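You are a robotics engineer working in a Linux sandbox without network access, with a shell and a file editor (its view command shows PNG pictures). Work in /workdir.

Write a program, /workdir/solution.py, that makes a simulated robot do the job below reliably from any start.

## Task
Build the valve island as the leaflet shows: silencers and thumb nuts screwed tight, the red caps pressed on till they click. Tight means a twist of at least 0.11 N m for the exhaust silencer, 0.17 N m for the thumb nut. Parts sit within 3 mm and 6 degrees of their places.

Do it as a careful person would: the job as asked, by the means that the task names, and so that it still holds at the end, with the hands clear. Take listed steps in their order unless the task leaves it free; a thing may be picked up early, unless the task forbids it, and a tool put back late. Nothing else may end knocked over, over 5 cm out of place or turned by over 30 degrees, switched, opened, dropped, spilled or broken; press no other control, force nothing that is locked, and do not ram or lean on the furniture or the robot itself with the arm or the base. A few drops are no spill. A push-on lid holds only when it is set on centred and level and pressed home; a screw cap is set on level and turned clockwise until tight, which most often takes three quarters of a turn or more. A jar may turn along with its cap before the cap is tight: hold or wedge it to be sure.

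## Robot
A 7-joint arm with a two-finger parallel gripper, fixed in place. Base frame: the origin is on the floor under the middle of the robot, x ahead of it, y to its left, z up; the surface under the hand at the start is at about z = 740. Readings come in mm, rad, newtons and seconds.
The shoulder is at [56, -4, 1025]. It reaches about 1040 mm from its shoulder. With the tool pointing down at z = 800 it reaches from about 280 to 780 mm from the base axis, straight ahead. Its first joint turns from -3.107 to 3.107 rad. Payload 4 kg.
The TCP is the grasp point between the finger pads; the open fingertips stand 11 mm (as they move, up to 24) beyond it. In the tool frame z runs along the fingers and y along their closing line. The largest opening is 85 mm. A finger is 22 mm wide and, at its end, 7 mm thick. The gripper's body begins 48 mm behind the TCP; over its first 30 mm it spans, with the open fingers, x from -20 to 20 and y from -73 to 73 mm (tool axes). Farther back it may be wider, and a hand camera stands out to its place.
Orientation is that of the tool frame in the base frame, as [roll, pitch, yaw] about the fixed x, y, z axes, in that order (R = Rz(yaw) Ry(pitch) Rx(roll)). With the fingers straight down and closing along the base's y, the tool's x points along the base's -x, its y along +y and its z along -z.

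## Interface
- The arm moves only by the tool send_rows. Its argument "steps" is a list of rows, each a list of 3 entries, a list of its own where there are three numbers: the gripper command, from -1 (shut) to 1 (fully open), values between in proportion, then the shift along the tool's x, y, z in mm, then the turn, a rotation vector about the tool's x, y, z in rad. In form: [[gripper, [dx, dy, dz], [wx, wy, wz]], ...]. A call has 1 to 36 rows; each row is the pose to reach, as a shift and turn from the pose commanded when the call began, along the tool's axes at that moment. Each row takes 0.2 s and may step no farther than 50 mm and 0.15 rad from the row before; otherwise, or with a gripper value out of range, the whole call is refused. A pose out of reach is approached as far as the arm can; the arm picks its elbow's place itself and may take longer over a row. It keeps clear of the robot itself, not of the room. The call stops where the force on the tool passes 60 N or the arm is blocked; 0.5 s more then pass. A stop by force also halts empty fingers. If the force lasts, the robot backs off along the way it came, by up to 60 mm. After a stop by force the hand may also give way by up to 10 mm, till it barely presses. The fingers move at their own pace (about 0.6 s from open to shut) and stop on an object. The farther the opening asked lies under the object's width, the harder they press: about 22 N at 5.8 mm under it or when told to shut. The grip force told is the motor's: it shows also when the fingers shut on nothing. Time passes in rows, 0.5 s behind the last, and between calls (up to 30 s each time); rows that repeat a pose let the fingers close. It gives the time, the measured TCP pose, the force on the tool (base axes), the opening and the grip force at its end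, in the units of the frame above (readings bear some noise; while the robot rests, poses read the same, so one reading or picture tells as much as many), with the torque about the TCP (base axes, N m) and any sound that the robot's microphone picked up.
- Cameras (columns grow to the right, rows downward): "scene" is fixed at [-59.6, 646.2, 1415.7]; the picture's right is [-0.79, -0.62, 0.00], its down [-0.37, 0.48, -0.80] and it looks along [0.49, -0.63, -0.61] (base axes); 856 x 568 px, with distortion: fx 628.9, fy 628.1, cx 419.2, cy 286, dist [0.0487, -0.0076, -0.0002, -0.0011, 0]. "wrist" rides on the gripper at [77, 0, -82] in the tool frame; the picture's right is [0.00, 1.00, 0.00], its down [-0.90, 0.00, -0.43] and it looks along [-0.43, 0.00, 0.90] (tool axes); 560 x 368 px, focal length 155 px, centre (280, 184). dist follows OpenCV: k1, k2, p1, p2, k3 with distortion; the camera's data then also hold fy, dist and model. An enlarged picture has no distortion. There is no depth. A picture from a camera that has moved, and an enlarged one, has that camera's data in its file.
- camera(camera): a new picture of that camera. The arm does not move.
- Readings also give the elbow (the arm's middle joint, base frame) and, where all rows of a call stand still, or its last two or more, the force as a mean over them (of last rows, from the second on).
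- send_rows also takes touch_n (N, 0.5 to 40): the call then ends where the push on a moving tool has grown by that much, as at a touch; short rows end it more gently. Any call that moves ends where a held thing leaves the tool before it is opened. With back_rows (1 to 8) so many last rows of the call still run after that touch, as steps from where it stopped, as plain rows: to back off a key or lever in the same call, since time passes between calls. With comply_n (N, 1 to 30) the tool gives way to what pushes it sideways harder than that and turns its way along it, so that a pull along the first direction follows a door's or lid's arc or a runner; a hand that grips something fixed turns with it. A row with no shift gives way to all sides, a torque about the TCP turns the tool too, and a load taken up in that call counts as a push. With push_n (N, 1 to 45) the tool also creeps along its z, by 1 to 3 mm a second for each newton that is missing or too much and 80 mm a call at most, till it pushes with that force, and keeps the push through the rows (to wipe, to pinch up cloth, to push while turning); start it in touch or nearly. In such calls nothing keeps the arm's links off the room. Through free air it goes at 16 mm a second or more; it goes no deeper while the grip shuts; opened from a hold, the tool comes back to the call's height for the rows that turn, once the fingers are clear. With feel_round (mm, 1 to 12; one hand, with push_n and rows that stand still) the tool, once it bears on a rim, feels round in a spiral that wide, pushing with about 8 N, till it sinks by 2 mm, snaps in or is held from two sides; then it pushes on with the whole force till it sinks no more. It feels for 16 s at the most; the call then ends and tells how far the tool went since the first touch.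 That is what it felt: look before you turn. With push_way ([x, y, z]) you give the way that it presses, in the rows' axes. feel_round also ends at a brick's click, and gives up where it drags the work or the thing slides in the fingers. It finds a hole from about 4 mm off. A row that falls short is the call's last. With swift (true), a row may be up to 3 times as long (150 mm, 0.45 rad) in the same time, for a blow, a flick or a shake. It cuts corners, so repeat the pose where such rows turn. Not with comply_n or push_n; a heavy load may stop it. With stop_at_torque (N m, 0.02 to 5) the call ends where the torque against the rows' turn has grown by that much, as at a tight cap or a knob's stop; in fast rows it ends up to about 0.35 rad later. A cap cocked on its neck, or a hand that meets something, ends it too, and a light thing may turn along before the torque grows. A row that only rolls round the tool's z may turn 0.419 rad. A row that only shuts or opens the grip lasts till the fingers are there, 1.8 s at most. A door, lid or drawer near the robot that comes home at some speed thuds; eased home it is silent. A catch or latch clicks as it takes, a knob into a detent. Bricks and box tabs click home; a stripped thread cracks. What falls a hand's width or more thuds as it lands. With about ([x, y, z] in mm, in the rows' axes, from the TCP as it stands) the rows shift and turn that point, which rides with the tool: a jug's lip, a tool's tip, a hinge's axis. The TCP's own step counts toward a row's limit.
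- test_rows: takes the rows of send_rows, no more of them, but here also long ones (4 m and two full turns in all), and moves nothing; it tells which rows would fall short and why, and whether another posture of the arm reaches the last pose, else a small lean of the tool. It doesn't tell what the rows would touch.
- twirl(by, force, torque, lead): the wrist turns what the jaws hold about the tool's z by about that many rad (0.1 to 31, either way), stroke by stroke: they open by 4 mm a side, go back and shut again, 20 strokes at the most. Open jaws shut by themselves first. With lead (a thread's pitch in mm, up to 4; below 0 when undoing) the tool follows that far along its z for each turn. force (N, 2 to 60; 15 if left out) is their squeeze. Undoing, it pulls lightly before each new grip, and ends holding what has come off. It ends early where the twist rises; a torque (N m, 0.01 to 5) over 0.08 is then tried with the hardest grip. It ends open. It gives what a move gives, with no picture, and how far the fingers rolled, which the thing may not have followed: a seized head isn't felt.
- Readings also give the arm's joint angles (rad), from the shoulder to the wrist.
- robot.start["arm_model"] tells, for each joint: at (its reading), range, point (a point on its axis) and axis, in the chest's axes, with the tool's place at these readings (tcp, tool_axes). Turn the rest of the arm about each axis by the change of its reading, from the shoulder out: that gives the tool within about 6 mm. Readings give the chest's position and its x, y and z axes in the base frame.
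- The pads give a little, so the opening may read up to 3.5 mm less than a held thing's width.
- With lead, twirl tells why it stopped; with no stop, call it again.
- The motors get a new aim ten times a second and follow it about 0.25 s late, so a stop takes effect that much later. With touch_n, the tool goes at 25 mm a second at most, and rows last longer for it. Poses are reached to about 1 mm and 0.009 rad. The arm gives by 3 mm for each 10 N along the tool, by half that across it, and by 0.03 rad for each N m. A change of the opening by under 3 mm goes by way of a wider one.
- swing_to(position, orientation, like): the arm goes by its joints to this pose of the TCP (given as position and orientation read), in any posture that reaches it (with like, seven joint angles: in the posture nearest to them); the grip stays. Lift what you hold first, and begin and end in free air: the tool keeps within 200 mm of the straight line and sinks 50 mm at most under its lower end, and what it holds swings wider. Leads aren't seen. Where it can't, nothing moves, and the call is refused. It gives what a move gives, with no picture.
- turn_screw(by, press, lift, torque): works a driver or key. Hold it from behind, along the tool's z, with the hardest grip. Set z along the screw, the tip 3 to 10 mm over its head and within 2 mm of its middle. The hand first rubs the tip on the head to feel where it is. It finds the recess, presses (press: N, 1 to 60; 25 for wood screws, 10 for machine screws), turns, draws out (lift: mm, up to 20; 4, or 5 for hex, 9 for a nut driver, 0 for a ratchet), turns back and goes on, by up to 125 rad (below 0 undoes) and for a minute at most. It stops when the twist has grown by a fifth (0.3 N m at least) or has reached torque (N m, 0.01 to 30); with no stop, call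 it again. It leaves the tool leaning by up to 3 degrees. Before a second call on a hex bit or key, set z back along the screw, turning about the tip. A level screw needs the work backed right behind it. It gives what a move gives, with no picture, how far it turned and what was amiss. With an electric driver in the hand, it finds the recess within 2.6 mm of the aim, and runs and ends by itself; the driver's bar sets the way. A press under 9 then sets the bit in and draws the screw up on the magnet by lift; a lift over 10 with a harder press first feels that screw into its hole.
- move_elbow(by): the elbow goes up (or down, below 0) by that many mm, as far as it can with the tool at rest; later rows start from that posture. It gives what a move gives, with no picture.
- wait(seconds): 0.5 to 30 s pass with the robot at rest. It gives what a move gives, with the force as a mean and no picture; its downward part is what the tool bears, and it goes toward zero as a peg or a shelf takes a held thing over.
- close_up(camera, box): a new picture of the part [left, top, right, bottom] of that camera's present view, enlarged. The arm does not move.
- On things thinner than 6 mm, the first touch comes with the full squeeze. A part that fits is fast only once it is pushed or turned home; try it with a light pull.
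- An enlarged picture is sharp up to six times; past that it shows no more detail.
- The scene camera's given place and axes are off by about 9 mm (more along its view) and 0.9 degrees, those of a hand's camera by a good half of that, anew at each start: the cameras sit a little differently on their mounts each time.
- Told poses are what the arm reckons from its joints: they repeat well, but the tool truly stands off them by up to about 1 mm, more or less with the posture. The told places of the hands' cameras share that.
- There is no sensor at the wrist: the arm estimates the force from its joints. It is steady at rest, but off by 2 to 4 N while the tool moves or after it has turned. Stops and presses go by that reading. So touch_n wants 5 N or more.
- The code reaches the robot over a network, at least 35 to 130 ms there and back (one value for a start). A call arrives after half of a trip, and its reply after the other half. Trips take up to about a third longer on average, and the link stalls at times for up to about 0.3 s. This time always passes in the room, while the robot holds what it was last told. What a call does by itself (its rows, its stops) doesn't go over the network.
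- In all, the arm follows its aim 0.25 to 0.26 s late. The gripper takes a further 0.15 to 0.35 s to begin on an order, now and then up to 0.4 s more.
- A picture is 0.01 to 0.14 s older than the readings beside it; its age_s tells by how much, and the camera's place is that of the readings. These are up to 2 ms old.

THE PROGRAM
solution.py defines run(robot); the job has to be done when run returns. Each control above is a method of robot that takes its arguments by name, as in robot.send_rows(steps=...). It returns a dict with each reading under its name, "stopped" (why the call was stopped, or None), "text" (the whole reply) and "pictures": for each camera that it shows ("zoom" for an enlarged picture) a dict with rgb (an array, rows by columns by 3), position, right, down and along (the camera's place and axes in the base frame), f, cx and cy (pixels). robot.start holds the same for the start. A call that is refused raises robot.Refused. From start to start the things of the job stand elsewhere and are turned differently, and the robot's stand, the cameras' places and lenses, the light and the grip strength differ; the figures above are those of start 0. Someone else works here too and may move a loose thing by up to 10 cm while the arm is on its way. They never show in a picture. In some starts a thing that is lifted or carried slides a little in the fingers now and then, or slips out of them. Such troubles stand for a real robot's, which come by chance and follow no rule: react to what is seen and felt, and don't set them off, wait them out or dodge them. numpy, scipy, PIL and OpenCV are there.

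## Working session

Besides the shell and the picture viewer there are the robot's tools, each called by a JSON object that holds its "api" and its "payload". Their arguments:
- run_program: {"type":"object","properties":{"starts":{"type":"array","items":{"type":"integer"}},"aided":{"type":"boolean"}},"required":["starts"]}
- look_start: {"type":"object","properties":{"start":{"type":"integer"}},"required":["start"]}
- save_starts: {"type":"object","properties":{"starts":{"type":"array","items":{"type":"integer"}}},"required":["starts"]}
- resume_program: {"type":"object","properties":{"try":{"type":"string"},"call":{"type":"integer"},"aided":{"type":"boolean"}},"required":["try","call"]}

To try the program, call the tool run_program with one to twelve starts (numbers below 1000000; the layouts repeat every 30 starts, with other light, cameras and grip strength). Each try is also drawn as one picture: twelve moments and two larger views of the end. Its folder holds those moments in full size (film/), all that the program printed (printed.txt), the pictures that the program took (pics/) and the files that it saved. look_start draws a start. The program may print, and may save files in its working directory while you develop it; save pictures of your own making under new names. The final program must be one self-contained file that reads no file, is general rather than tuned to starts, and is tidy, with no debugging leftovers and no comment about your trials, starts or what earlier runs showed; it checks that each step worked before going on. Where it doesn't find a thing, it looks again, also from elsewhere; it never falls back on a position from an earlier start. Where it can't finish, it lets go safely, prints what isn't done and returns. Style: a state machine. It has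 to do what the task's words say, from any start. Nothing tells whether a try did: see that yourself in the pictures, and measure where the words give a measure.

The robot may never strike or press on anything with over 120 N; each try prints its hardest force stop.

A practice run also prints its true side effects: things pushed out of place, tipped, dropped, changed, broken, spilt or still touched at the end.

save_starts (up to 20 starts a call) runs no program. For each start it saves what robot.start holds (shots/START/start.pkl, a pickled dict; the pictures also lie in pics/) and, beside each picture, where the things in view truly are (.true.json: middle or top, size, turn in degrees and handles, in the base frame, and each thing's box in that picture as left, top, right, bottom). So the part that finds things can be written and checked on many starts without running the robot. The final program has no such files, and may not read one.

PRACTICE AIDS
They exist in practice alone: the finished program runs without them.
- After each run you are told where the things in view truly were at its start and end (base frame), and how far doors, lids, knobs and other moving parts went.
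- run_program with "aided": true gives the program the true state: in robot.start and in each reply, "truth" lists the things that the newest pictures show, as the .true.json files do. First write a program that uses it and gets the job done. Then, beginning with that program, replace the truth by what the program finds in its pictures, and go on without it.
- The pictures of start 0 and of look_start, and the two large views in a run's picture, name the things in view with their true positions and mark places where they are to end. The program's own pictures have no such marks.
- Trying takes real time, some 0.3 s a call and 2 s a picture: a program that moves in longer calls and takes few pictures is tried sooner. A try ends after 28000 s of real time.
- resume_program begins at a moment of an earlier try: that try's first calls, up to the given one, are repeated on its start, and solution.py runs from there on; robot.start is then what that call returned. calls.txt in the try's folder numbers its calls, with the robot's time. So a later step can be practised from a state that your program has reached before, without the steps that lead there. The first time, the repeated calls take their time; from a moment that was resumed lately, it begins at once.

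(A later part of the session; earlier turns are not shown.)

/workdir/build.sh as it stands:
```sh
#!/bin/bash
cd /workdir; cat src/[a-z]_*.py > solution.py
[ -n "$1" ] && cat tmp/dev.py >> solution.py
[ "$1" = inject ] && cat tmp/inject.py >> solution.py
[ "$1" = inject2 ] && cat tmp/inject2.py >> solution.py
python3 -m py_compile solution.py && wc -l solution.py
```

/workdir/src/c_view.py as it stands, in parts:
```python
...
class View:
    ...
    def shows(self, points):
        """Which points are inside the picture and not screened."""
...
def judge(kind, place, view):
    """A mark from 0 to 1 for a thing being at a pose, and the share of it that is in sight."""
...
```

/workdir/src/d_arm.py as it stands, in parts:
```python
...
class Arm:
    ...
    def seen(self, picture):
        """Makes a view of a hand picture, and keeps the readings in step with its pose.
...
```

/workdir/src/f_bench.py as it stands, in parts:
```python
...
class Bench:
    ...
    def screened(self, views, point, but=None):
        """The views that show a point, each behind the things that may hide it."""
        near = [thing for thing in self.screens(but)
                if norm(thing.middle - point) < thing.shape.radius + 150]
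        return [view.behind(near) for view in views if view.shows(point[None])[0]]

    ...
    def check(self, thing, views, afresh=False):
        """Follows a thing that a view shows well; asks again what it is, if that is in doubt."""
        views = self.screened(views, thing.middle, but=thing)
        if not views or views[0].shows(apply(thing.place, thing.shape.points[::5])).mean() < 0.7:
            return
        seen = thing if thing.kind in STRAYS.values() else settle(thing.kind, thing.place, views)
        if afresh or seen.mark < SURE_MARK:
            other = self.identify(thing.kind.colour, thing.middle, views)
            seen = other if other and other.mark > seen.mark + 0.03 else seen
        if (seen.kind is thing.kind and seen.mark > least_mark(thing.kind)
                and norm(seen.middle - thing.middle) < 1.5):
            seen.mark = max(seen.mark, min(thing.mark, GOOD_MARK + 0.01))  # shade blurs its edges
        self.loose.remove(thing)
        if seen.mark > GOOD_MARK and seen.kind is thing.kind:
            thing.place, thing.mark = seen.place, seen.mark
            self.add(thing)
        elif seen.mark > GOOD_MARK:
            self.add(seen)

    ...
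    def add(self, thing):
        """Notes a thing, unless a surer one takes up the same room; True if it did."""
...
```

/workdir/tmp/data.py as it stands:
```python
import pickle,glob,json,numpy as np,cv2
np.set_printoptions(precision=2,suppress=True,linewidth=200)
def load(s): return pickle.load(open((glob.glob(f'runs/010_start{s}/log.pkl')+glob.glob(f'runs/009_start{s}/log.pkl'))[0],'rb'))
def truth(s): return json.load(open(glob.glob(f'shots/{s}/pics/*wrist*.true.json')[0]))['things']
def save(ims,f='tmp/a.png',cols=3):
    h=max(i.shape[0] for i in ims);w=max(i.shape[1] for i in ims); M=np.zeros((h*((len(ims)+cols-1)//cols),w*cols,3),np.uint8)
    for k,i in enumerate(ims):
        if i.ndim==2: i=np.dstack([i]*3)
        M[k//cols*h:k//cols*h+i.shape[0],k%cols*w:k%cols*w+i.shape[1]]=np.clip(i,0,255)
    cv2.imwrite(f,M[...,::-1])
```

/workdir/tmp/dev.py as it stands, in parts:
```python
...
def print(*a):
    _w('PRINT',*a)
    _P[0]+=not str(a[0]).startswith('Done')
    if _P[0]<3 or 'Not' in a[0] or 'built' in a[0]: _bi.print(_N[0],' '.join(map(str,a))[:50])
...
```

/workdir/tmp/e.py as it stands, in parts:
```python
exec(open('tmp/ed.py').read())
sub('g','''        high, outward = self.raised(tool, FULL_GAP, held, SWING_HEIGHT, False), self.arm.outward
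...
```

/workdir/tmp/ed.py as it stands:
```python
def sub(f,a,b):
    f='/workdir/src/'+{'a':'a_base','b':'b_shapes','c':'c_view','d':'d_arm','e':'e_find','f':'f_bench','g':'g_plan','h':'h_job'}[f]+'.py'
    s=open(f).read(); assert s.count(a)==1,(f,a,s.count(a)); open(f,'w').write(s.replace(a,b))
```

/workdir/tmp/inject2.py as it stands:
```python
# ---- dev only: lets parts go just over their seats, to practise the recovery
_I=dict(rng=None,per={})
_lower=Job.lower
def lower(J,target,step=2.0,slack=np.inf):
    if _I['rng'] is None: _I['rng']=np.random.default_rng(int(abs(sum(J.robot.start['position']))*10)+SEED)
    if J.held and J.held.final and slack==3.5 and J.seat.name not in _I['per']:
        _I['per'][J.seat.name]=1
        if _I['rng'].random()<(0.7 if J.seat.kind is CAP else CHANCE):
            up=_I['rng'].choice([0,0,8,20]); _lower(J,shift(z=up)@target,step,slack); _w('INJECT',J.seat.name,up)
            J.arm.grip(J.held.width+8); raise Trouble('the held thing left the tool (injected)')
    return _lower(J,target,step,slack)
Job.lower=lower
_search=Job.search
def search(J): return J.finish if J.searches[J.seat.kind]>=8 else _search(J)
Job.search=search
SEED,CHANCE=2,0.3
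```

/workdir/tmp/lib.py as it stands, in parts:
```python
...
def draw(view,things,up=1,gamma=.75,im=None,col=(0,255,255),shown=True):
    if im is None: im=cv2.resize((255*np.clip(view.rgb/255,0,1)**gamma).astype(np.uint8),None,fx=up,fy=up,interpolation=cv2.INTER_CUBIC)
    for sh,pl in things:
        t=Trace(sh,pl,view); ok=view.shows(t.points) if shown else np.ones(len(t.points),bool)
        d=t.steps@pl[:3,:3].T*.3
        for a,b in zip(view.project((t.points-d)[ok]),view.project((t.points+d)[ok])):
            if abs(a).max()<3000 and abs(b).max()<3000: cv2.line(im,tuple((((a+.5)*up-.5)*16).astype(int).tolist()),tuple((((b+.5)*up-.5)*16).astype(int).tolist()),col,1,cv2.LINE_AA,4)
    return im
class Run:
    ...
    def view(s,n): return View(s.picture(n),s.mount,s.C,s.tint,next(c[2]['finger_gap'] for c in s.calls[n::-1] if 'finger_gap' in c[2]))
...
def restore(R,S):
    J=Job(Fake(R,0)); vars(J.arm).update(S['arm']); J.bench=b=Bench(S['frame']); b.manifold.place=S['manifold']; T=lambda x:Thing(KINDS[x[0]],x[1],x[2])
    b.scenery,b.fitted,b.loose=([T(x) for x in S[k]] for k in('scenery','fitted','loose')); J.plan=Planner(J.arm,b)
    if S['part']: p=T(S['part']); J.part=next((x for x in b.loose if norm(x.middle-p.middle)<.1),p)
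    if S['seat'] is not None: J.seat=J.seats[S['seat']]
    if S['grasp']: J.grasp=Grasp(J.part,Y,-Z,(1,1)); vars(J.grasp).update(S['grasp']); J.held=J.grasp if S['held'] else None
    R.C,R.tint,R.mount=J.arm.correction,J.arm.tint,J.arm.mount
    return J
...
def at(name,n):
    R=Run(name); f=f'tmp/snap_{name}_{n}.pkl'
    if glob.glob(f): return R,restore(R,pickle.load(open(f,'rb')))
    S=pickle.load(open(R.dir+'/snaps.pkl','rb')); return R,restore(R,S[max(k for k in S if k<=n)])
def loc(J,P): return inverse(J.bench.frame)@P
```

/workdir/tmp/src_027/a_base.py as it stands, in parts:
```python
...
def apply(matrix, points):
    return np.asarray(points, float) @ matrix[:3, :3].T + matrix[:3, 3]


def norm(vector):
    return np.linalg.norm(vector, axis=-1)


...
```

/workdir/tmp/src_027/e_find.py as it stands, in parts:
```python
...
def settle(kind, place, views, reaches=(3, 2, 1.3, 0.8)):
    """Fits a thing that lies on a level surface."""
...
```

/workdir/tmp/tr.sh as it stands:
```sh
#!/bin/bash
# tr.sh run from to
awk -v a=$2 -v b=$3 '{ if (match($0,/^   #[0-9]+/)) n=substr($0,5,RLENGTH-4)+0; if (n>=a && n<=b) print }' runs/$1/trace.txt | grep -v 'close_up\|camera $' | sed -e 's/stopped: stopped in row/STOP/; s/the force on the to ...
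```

View /workdir/tmp/a.png

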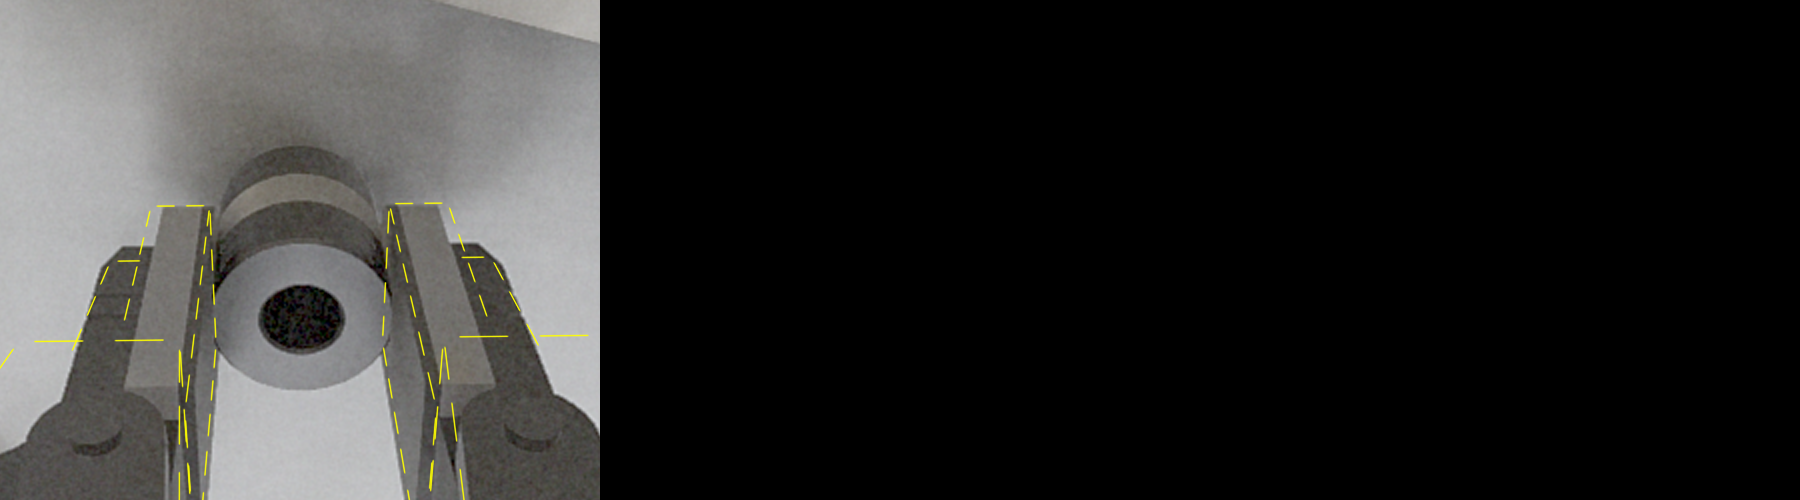

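```bash
cd /workdir; grep -v 'PRINT Done' runs/027_start130/trace.txt | grep -B3 -A22 'PRINT [cg]' | grep -v 'close_up\|camera $' | sed -e 's/stopped: stopped in row/STOP/; s/send_ //; s/, /,/g' | cut -c1-135 | head -120
```

```text
  SEEMING blanking block [0.07,0.08,-0.05] hold [-0.14,0.0,30.85]
carry [blanking block in pocket 3] cpu 70 
   #237 t558 27  [281.0,-12.3,112.4] gap 0.0 F [0.6,0.7,-0.1] j3 0.20 j7 -1.20 STOP 8: the held thing left the tool; the commanded pose
PRINT carry: stopped in row 8: the held thing left the tool; the commanded pose is now the measured one
recover [blanking block in pocket 3] cpu 71 
   #238 t559 1  [281.3,-12.5,112.3] gap 10.0 F [0.4,0.6,-0.1] j3 0.20 j7 -1.20
   #239 t560 3  [281.0,-12.5,167.9] gap 10.0 F [-0.5,-1.0,-0.9] j3 0.21 j7 -1.22
search [blanking block in pocket 3] cpu 71 
   #240 t562 5  [283.0,-14.5,158.5] gap 10.0 F [0.3,-0.7,0.6] j3 0.32 j7 -1.69
inspect [blanking block in pocket 3] cpu 72 blanking block(L) 0.80 [267.0,-22.0,-21.0]
   #242 t567 15  [259.2,-64.0,107.9] gap 10.0 F [2.1,-0.7,0.4] j3 -0.13 j7 -0.07
   #244 t572 12  [261.7,-24.1,106.7] gap 10.0 F [0.6,-0.4,-0.3] j3 -0.31 j7 0.90
decide [blanking block in pocket 3] cpu 73 blanking block(L) 0.80 [267.0,-22.0,-21.0]
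  GRASP final False open 65 tilt 45 goal [160.0,-90.0,-3.0] up -1.0 
pick [blanking block in pocket 3] cpu 75 blanking block(L) 0.80 [267.0,-22.0,-21.0]
   #246 t576 8  [238.5,10.5,32.6] gap 65.6 F [0.3,-0.8,0.6] j3 -0.12 j7 0.61
   #248 t578 1  [242.8,6.8,26.4] gap 65.6 F [1.1,0.1,1.3] j3 -0.11 j7 0.61
   #249 t580 10 {'touch_n': 7} [264.0,-18.0,-6.8] gap 65.6 F [0.2,-0.8,-0.3] j3 -0.10 j7 0.57
grip [blanking block in pocket 3] cpu 75 
   #251 t582 1  [264.2,-18.0,-6.5] gap 52.4 F [0.1,-0.5,-1.4] j3 -0.10 j7 0.57
--
  SEEMING thumb nut [-0.39,-0.05,0.59] hold [-0.1,-0.06,32.36]
carry [thumb nut on stud 2] cpu 89 
   #368 t881 9  [126.5,106.9,85.5] gap 0.0 F [0.9,0.3,0.0] j3 0.15 j7 -0.01 STOP 7: the held thing left the tool; the commanded pose is
PRINT carry: stopped in row 7: the held thing left the tool; the commanded pose is now the measured one
recover [thumb nut on stud 2] cpu 89 
   #369 t883 1  [126.7,106.5,84.4] gap 10.0 F [0.8,-0.9,1.0] j3 0.15 j7 -0.01
   #370 t884 3  [127.3,106.6,138.6] gap 10.0 F [0.9,0.2,-0.4] j3 0.15 j7 -0.02
inspect [thumb nut on stud 2] cpu 89 thumb nut(L) 0.69 [329.0,83.0,-13.0]
   #371 t886 5  [312.7,51.2,106.5] gap 10.0 F [0.4,0.8,0.9] j3 0.19 j7 0.10
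   #373 t890 12  [314.7,91.1,105.8] gap 10.0 F [0.9,0.0,0.4] j3 0.04 j7 1.26
decide [thumb nut on stud 2] cpu 90 thumb nut(L) 0.69 [329.0,83.0,-13.0]
  GRASP final False open 38 tilt 0 goal [130.0,125.0,-13.0] up -1.0 
pick [thumb nut on stud 2] cpu 107 thumb nut(L) 0.69 [329.0,83.0,-13.0]
   #375 t908 5  [324.9,84.9,54.0] gap 38.0 F [0.2,-1.0,1.9] j3 -0.16 j7 1.45
   #377 t910 1  [325.5,84.5,44.8] gap 38.0 F [-0.7,0.3,2.8] j3 -0.16 j7 1.45
   #378 t912 10 {'touch_n': 7} [325.0,85.0,-1.9] gap 38.0 F [0.6,-0.1,0.6] j3 -0.15 j7 1.44
grip [thumb nut on stud 2] cpu 107 
PRINT grip: the thumb nut is not between the fingers
recover [thumb nut on stud 2] cpu 107 
   #380 t914 1  [324.9,85.0,-1.8] gap 48.0 F [0.6,0.2,0.9] j3 -0.15 j7 1.44
   #381 t915 3  [324.8,85.0,53.5] gap 48.0 F [1.6,-0.5,-1.8] j3 -0.17 j7 1.45
search [thumb nut on stud 2] cpu 107 
   #382 t917 6  [326.4,83.0,159.6] gap 48.0 F [1.7,-1.3,-2.4] j3 -0.19 j7 1.82
   #384 t922 15  [331.0,84.9,158.6] gap 48.0 F [-0.4,-0.7,-1.4] j3 0.13 j7 0.04
inspect [thumb nut on stud 2] cpu 110 thumb nut 0.80 [130.0,127.0,-31.0]
   #386 t926 5  [123.9,91.7,107.4] gap 48.0 F [1.2,-0.7,-2.8] j3 0.05 j7 0.03
decide [thumb nut on stud 2] cpu 111 thumb nut 0.83 [129.0,127.0,-31.0]
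  GRASP final True open 38 tilt 0 goal [101.0,-14.0,36.0] up 1.0 
pick [thumb nut on stud 2] cpu 111 thumb nut 0.83 [129.0,127.0,-31.0]
   #388 t928 4  [129.3,128.1,56.9] gap 38.0 F [-0.8,-0.6,-1.2] j3 0.01 j7 0.17
   #390 t930 1  [130.6,127.4,49.3] gap 38.0 F [0.4,-1.0,-1.1] j3 0.01 j7 0.17
   #391 t932 10 {'touch_n': 7} [130.4,127.4,2.3] gap 38.0 F [-0.1,0.4,-0.1] j3 0.03 j7 0.19
grip [thumb nut on stud 2] cpu 112 
   #393 t934 1  [130.4,127.3,1.9] gap 24.8 F [-0.3,0.5,0.3] j3 0.03 j7 0.19
--
  SEEMING red cap [-0.54,-0.07,0.62] hold [0.35,0.6,29.93]
carry [red cap on valve 1] cpu 122 
   #544 t1382 9  [-73.4,20.0,119.9] gap 0.0 F [1.0,-0.4,-1.3] j3 -0.18 j7 0.44 STOP 9: the held thing left the tool; the commanded pose
PRINT carry: stopped in row 9: the held thing left the tool; the commanded pose is now the measured one
recover [red cap on valve 1] cpu 122 
   #545 t1383 1  [-73.8,19.3,119.9] gap 10.0 F [0.8,-0.1,-1.1] j3 -0.18 j7 0.44
   #546 t1384 3  [-73.4,19.5,174.6] gap 10.0 F [-0.5,1.1,-2.6] j3 -0.20 j7 0.45
check [red cap on valve 1] cpu 122 
  SEATED red cap 1 0.29 [0.15,0.23,2.48] tilt 0.5
   #548 t1387 8  [-53.4,16.3,159.0] gap 10.0 F [0.6,0.9,0.2] j3 -0.35 j7 1.16
   #549 t1388 move_ 0 {'by': 200} [-53.0,16.6,159.2] gap 10.0 F [1.5,1.0,0.0] j3 -0.08 j7 1.29
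   #551 t1394 21  [-84.1,9.7,159.9] gap 10.0 F [1.0,0.8,-1.9] j3 0.44 j7 -0.88
   #552 t1394 2  [-86.7,9.7,159.6] gap 10.0 F [0.8,0.9,-1.3] j3 0.48 j7 -1.10
   #553 t1396 move_ 0 {'by': 200} [-87.2,10.1,160.2] gap 10.0 F [0.8,0.0,-1.9] j3 0.30 j7 -1.18
  SEATED red cap 2 0.37 [0.47,0.4,-4.21] tilt 0.4
   #555 t1398 5  [-27.3,6.3,187.5] gap 10.0 F [-0.4,1.0,-2.5] j3 0.53 j7 -1.78
   #556 t1399 move_ 0 {'by': 200} [-27.2,6.3,187.7] gap 10.0 F [0.2,0.1,-1.8] j3 0.27 j7 -1.89
   #558 t1403 15  [-7.6,-19.0,189.1] gap 10.0 F [-0.7,0.4,-1.6] j3 -0.19 j7 -0.08
   #560 t1407 15  [8.3,9.4,188.2] gap 10.0 F [-0.7,0.8,-0.6] j3 -0.67 j7 1.70
   #561 t1409 move_ 0 {'by': 200} [8.0,9.4,188.4] gap 10.0 F [0.6,0.2,0.0] j3 -0.15 j7 1.94
--
   #567 t1440 move_ 0 {'by': 200} [-87.3,9.6,160.0] gap 10.0 F [-0.2,1.6,-1.8] j3 0.45 j7 -1.12
  SEATED red cap 2 0.35 [0.46,-0.0,-4.44] tilt 0.4
PRINT check: the red cap on valve 1 is not in its place
recover [red cap on valve 1] cpu 145 
   #569 t1441 1  [-87.3,9.4,159.8] gap 20.0 F [0.0,1.7,-1.6] j3 0.45 j7 -1.12
   #570 t1442 3  [-73.5,12.8,213.5] gap 20.0 F [-1.2,1.0,-2.8] j3 0.46 j7 -1.16
search [red cap on valve 1] cpu 145 
   #571 t1444 4  [-66.9,12.0,158.4] gap 20.0 F [-1.0,0.2,-1.2] j3 0.57 j7 -1.56
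   #572 t1445 move_ 0 {'by': 200} [-67.0,12.3,159.1] gap 20.0 F [-1.3,-0.7,-2.2] j3 0.38 j7 -1.65
inspect [red cap on valve 1] cpu 147 red cap 0.95 [-130.0,163.0,-31.0]
   #574 t1451 15  [-121.4,129.2,104.7] gap 20.0 F [-0.3,-0.1,-1.2] j3 -0.08 j7 -0.03
   #576 t1455 12  [-146.3,158.6,102.4] gap 20.0 F [0.2,1.0,-0.6] j3 -0.19 j7 1.22
decide [red cap on valve 1] cpu 148 red cap(L) 0.96 [-129.0,163.0,-18.0]
  GRASP final False open 30 tilt 25 goal [-14.0,124.0,-20.0] up 0.0 
pick [red cap on valve 1] cpu 160 red cap(L) 0.96 [-129.0,163.0,-18.0]
   #578 t1469 4  [-161.2,154.6,47.3] gap 30.0 F [-0.2,0.3,-0.1] j3 -0.18 j7 1.15
   #580 t1470 1  [-158.8,154.9,40.0] gap 30.0 F [0.3,0.9,0.8] j3 -0.17 j7 1.15
   #581 t1473 10 {'touch_n': 7} [-139.7,159.8,-1.9] gap 30.0 F [0.4,1.3,0.6] j3 -0.17 j7 1.13
grip [red cap on valve 1] cpu 160 
   #583 t1474 1  [-140.0,159.9,-1.6] gap 16.8 F [0.9,0.9,0.2] j3 -0.17 j7 1.13
```

```bash
cd /workdir; cat > tmp/t8.py <<'E'
exec(open('tmp/lib.py').read())
R,J=at('027_start130',375); ims=[]
for t in J.bench.loose:
    if norm(t.middle-J.part.middle)<150: print(t.kind.name,round(t.mark,2),loc(J,t.place)[:3,3].round())
for n in (372,374,379):
    v=R.view(n); ims.append(cv2.resize(draw(v,[(t.shape,t.place) for t in J.bench.loose if norm(t.middle-J.part.middle)<150],up=2,shown=False)[68:668,260:860],None,fx=1,fy=1))
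save(ims,cols=3)
E
python3 tmp/t8.py
```

```text
bar rest 1.0 [281.  88. -31.]
thumb nut 0.69 [329.  83. -13.]
```

View /workdir/tmp/a.png

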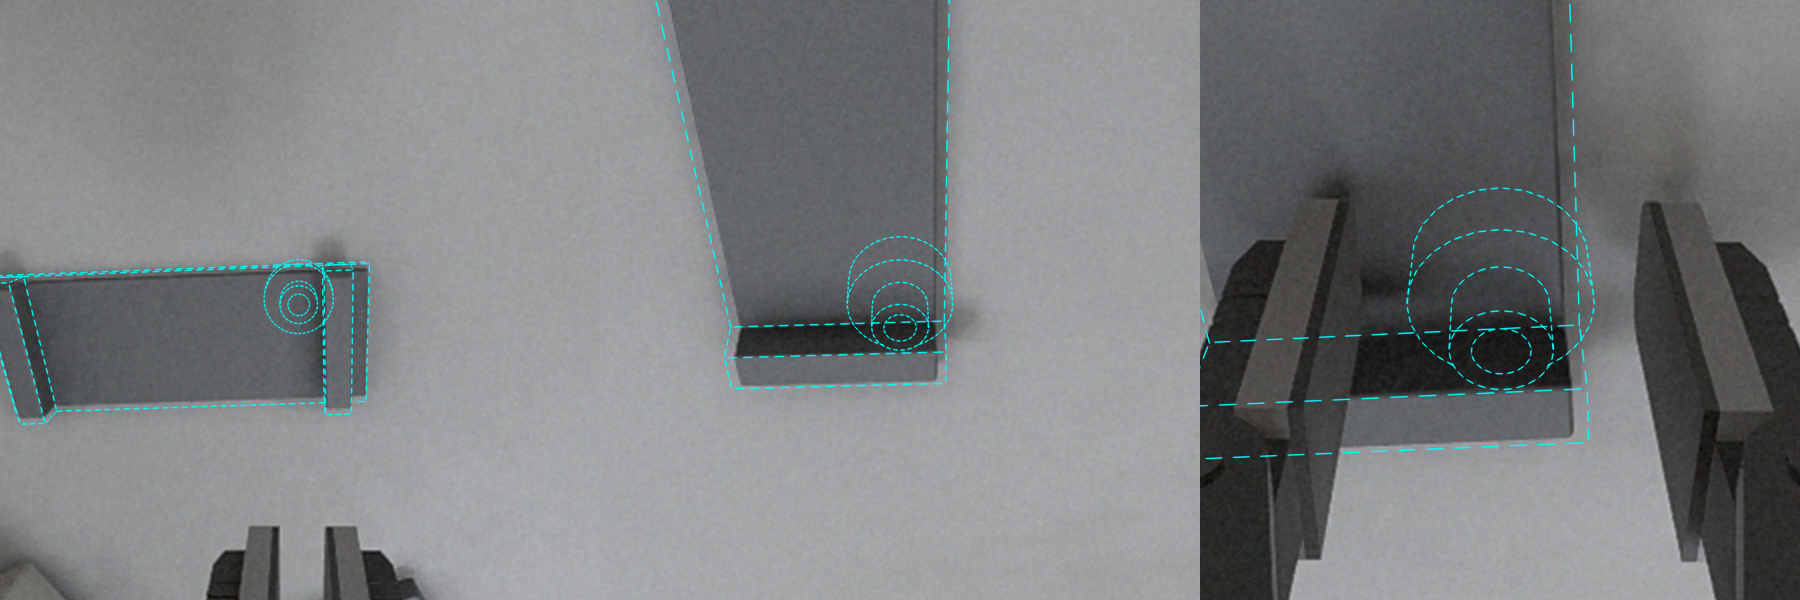

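```bash
cd /workdir; cat > tmp/t8.py <<'E'
exec(open('tmp/lib.py').read())
import sys
for f in sorted(glob.glob('runs/027_*/trace.txt')+glob.glob('runs/020_*/trace.txt')+glob.glob('runs/019_*/trace.txt')+glob.glob('runs/026_*/trace.txt')):
    nm=f.split('/')[1]; L=open(f).read(); R=None; seen=set()
    for m in re.finditer(r'^inspect .*\n((?:   #.*\n)+)decide \[.*?\] cpu \d+ (.*)',L,re.M):
        P=[int(x) for x in re.findall(r'#(\d+) close_up',m[1])]
        if len(P)<2 or m[2] in seen: continue
        seen.add(m[2])
        if R is None: R=Run(nm); SS=pickle.load(open(R.dir+'/snaps.pkl','rb'))
        k=max(k for k in SS if k<=P[1]); J=restore(R,SS[k]); t=J.part
        V=J.bench.screened([R.view(n) for n in P[::-1]],t.middle,but=t)
        sh=[v.shows(apply(t.place,t.shape.points[::5])).mean() for v in V]
        if not sh or sh[0]<.7: print(nm,P,m[2],np.round(sh,2),'settled %.2f'%settle(t.kind,t.place,V).mark if V else None,np.round([judge(t.kind,t.place,v) for v in V],2).tolist(),flush=True)
E
OMP_NUM_THREADS=1 python3 tmp/t8.py
```

```text
020_start93 [240, 242] clamp bar 0.73 [354.0, 22.0, -15.0] [0.69 0.99] settled 0.78 [[0.72, 0.55], [0.73, 0.98]]
026_start1030 [209, 211] clamp bar 0.75 [281.0, 90.0, -15.0] [0.68 1.  ] settled 0.80 [[0.53, 0.49], [0.75, 0.98]]
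027_start130 [372, 374] thumb nut(L) 0.69 [329.0, 83.0, -13.0] [0.57 0.57] settled 0.24 [[0.29, 0.72], [0.15, 0.74]]
027_start133 [232, 234] clamp bar 0.72 [361.0, 50.0, -15.0] [0.69 0.99] settled 0.78 [[0.79, 0.51], [0.72, 0.98]]
027_start135 [397, 399] coil 0.65 [-165.0, 14.0, -31.0] [0.44 0.47] settled 0.33 [[0.17, 0.52], [0.27, 0.7]]
027_start137 [66, 68] silencer 0.76 [286.0, 176.0, -31.0] [] None []
```

```bash
cd /workdir; python3 - <<'E'
exec(open('tmp/ed.py').read())
sub('f','''        if not views or views[0].shows(apply(thing.place, thing.shape.points[::5])).mean() < 0.7:
            return
''','''        points = apply(thing.place, thing.shape.points[::5])
        if not any(view.shows(points).mean() > (0.35 if afresh else 0.7) for view in views):
            return
''')
E
cat > tmp/t8.py <<'E'
exec(open('tmp/lib.py').read())
R,J=at('027_start137',69); ims=[]
near=[t for t in J.bench.loose if norm(t.middle-J.part.middle)<90]
for t in near: print(t.kind.name,round(t.mark,2),loc(J,t.place)[:3,3].round())
for n in (66,68):
    v=R.view(n); ims.append(draw(v,[(t.shape,t.place) for t in near],up=2,shown=False)[68:668,260:860])
save(ims,cols=3)
E
python3 tmp/t8.py; tmp/tr.sh 027_start137 63 76
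```

```text
orange valve 0.83 [  0. -77. -31.]
blanking block 0.78 [  22. -160.  -31.]
   #63 t195 2  [-123.7,12.8,116.0] gap 32.4 F [1.2,-1.5,0.3] j3 -0.21 j7 1.27
  SEATED silencer 2 0.84 [0.03,0.05,0.47] tilt 0.1
PRINT Done: tighten silencer in port 1
inspect [silencer in port 2] cpu 37 silencer 0.71 [286.0,177.0,-31.0]
   #65 t199 16  [267.7,121.1,105.8] gap 32.4 F [1.9,-1.1,-2.3] j3 0.10 j7 0.04
   #67 t203 13  [257.3,146.8,120.7] gap 32.4 F [1.0,1.5,0.6] j3 0.06 j7 1.32
decide [silencer in port 2] cpu 38 silencer 0.76 [286.0,176.0,-31.0]
  GRASP final False open 33 tilt 0 goal [-20.0,-90.0,-31.0] up 1.0 
pick [silencer in port 2] cpu 38 orange valve 0.83 [0.0,-77.0,-31.0]
   #69 t206 11  [-0.6,-77.2,56.9] gap 32.4 F [2.0,1.4,1.2] j3 -0.06 j7 0.70
   #71 t208 1  [0.6,-77.2,50.1] gap 32.4 F [0.1,-1.5,1.0] j3 -0.06 j7 0.70
   #72 t210 10 {'touch_n': 7} [0.7,-77.6,2.7] gap 32.4 F [0.9,1.4,-0.2] j3 -0.04 j7 0.71
grip [silencer in port 2] cpu 39 
   #74 t211 1  [0.5,-77.2,3.5] gap 20.0 F [0.6,1.7,0.0] j3 -0.04 j7 0.71
  SEEMING orange valve [-0.31,0.23,0.23] hold [0.0,0.19,34.67]
set_down [silencer in port 2] cpu 39 
   #76 t215 14  [-19.9,-90.1,33.9] gap 20.0 F [2.7,1.3,-1.4] j3 0.14 j7 0.08
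```

View /workdir/tmp/a.png

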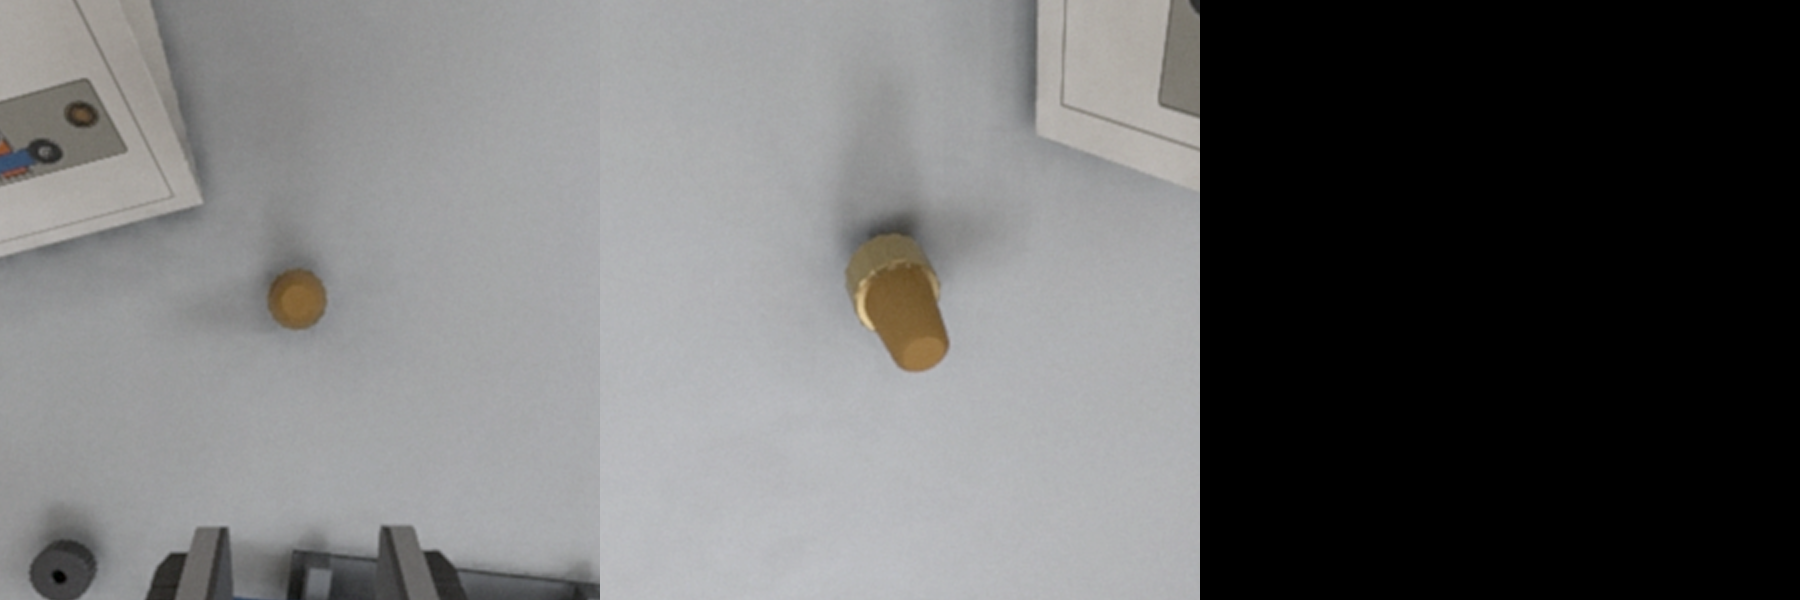

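```bash
cd /workdir; awk 'length>100{print FILENAME": "FNR}' src/*.py; ./build.sh dev; rm -rf tmp/src_028; cp -r src tmp/src_028
```

```text
2301 solution.py
```

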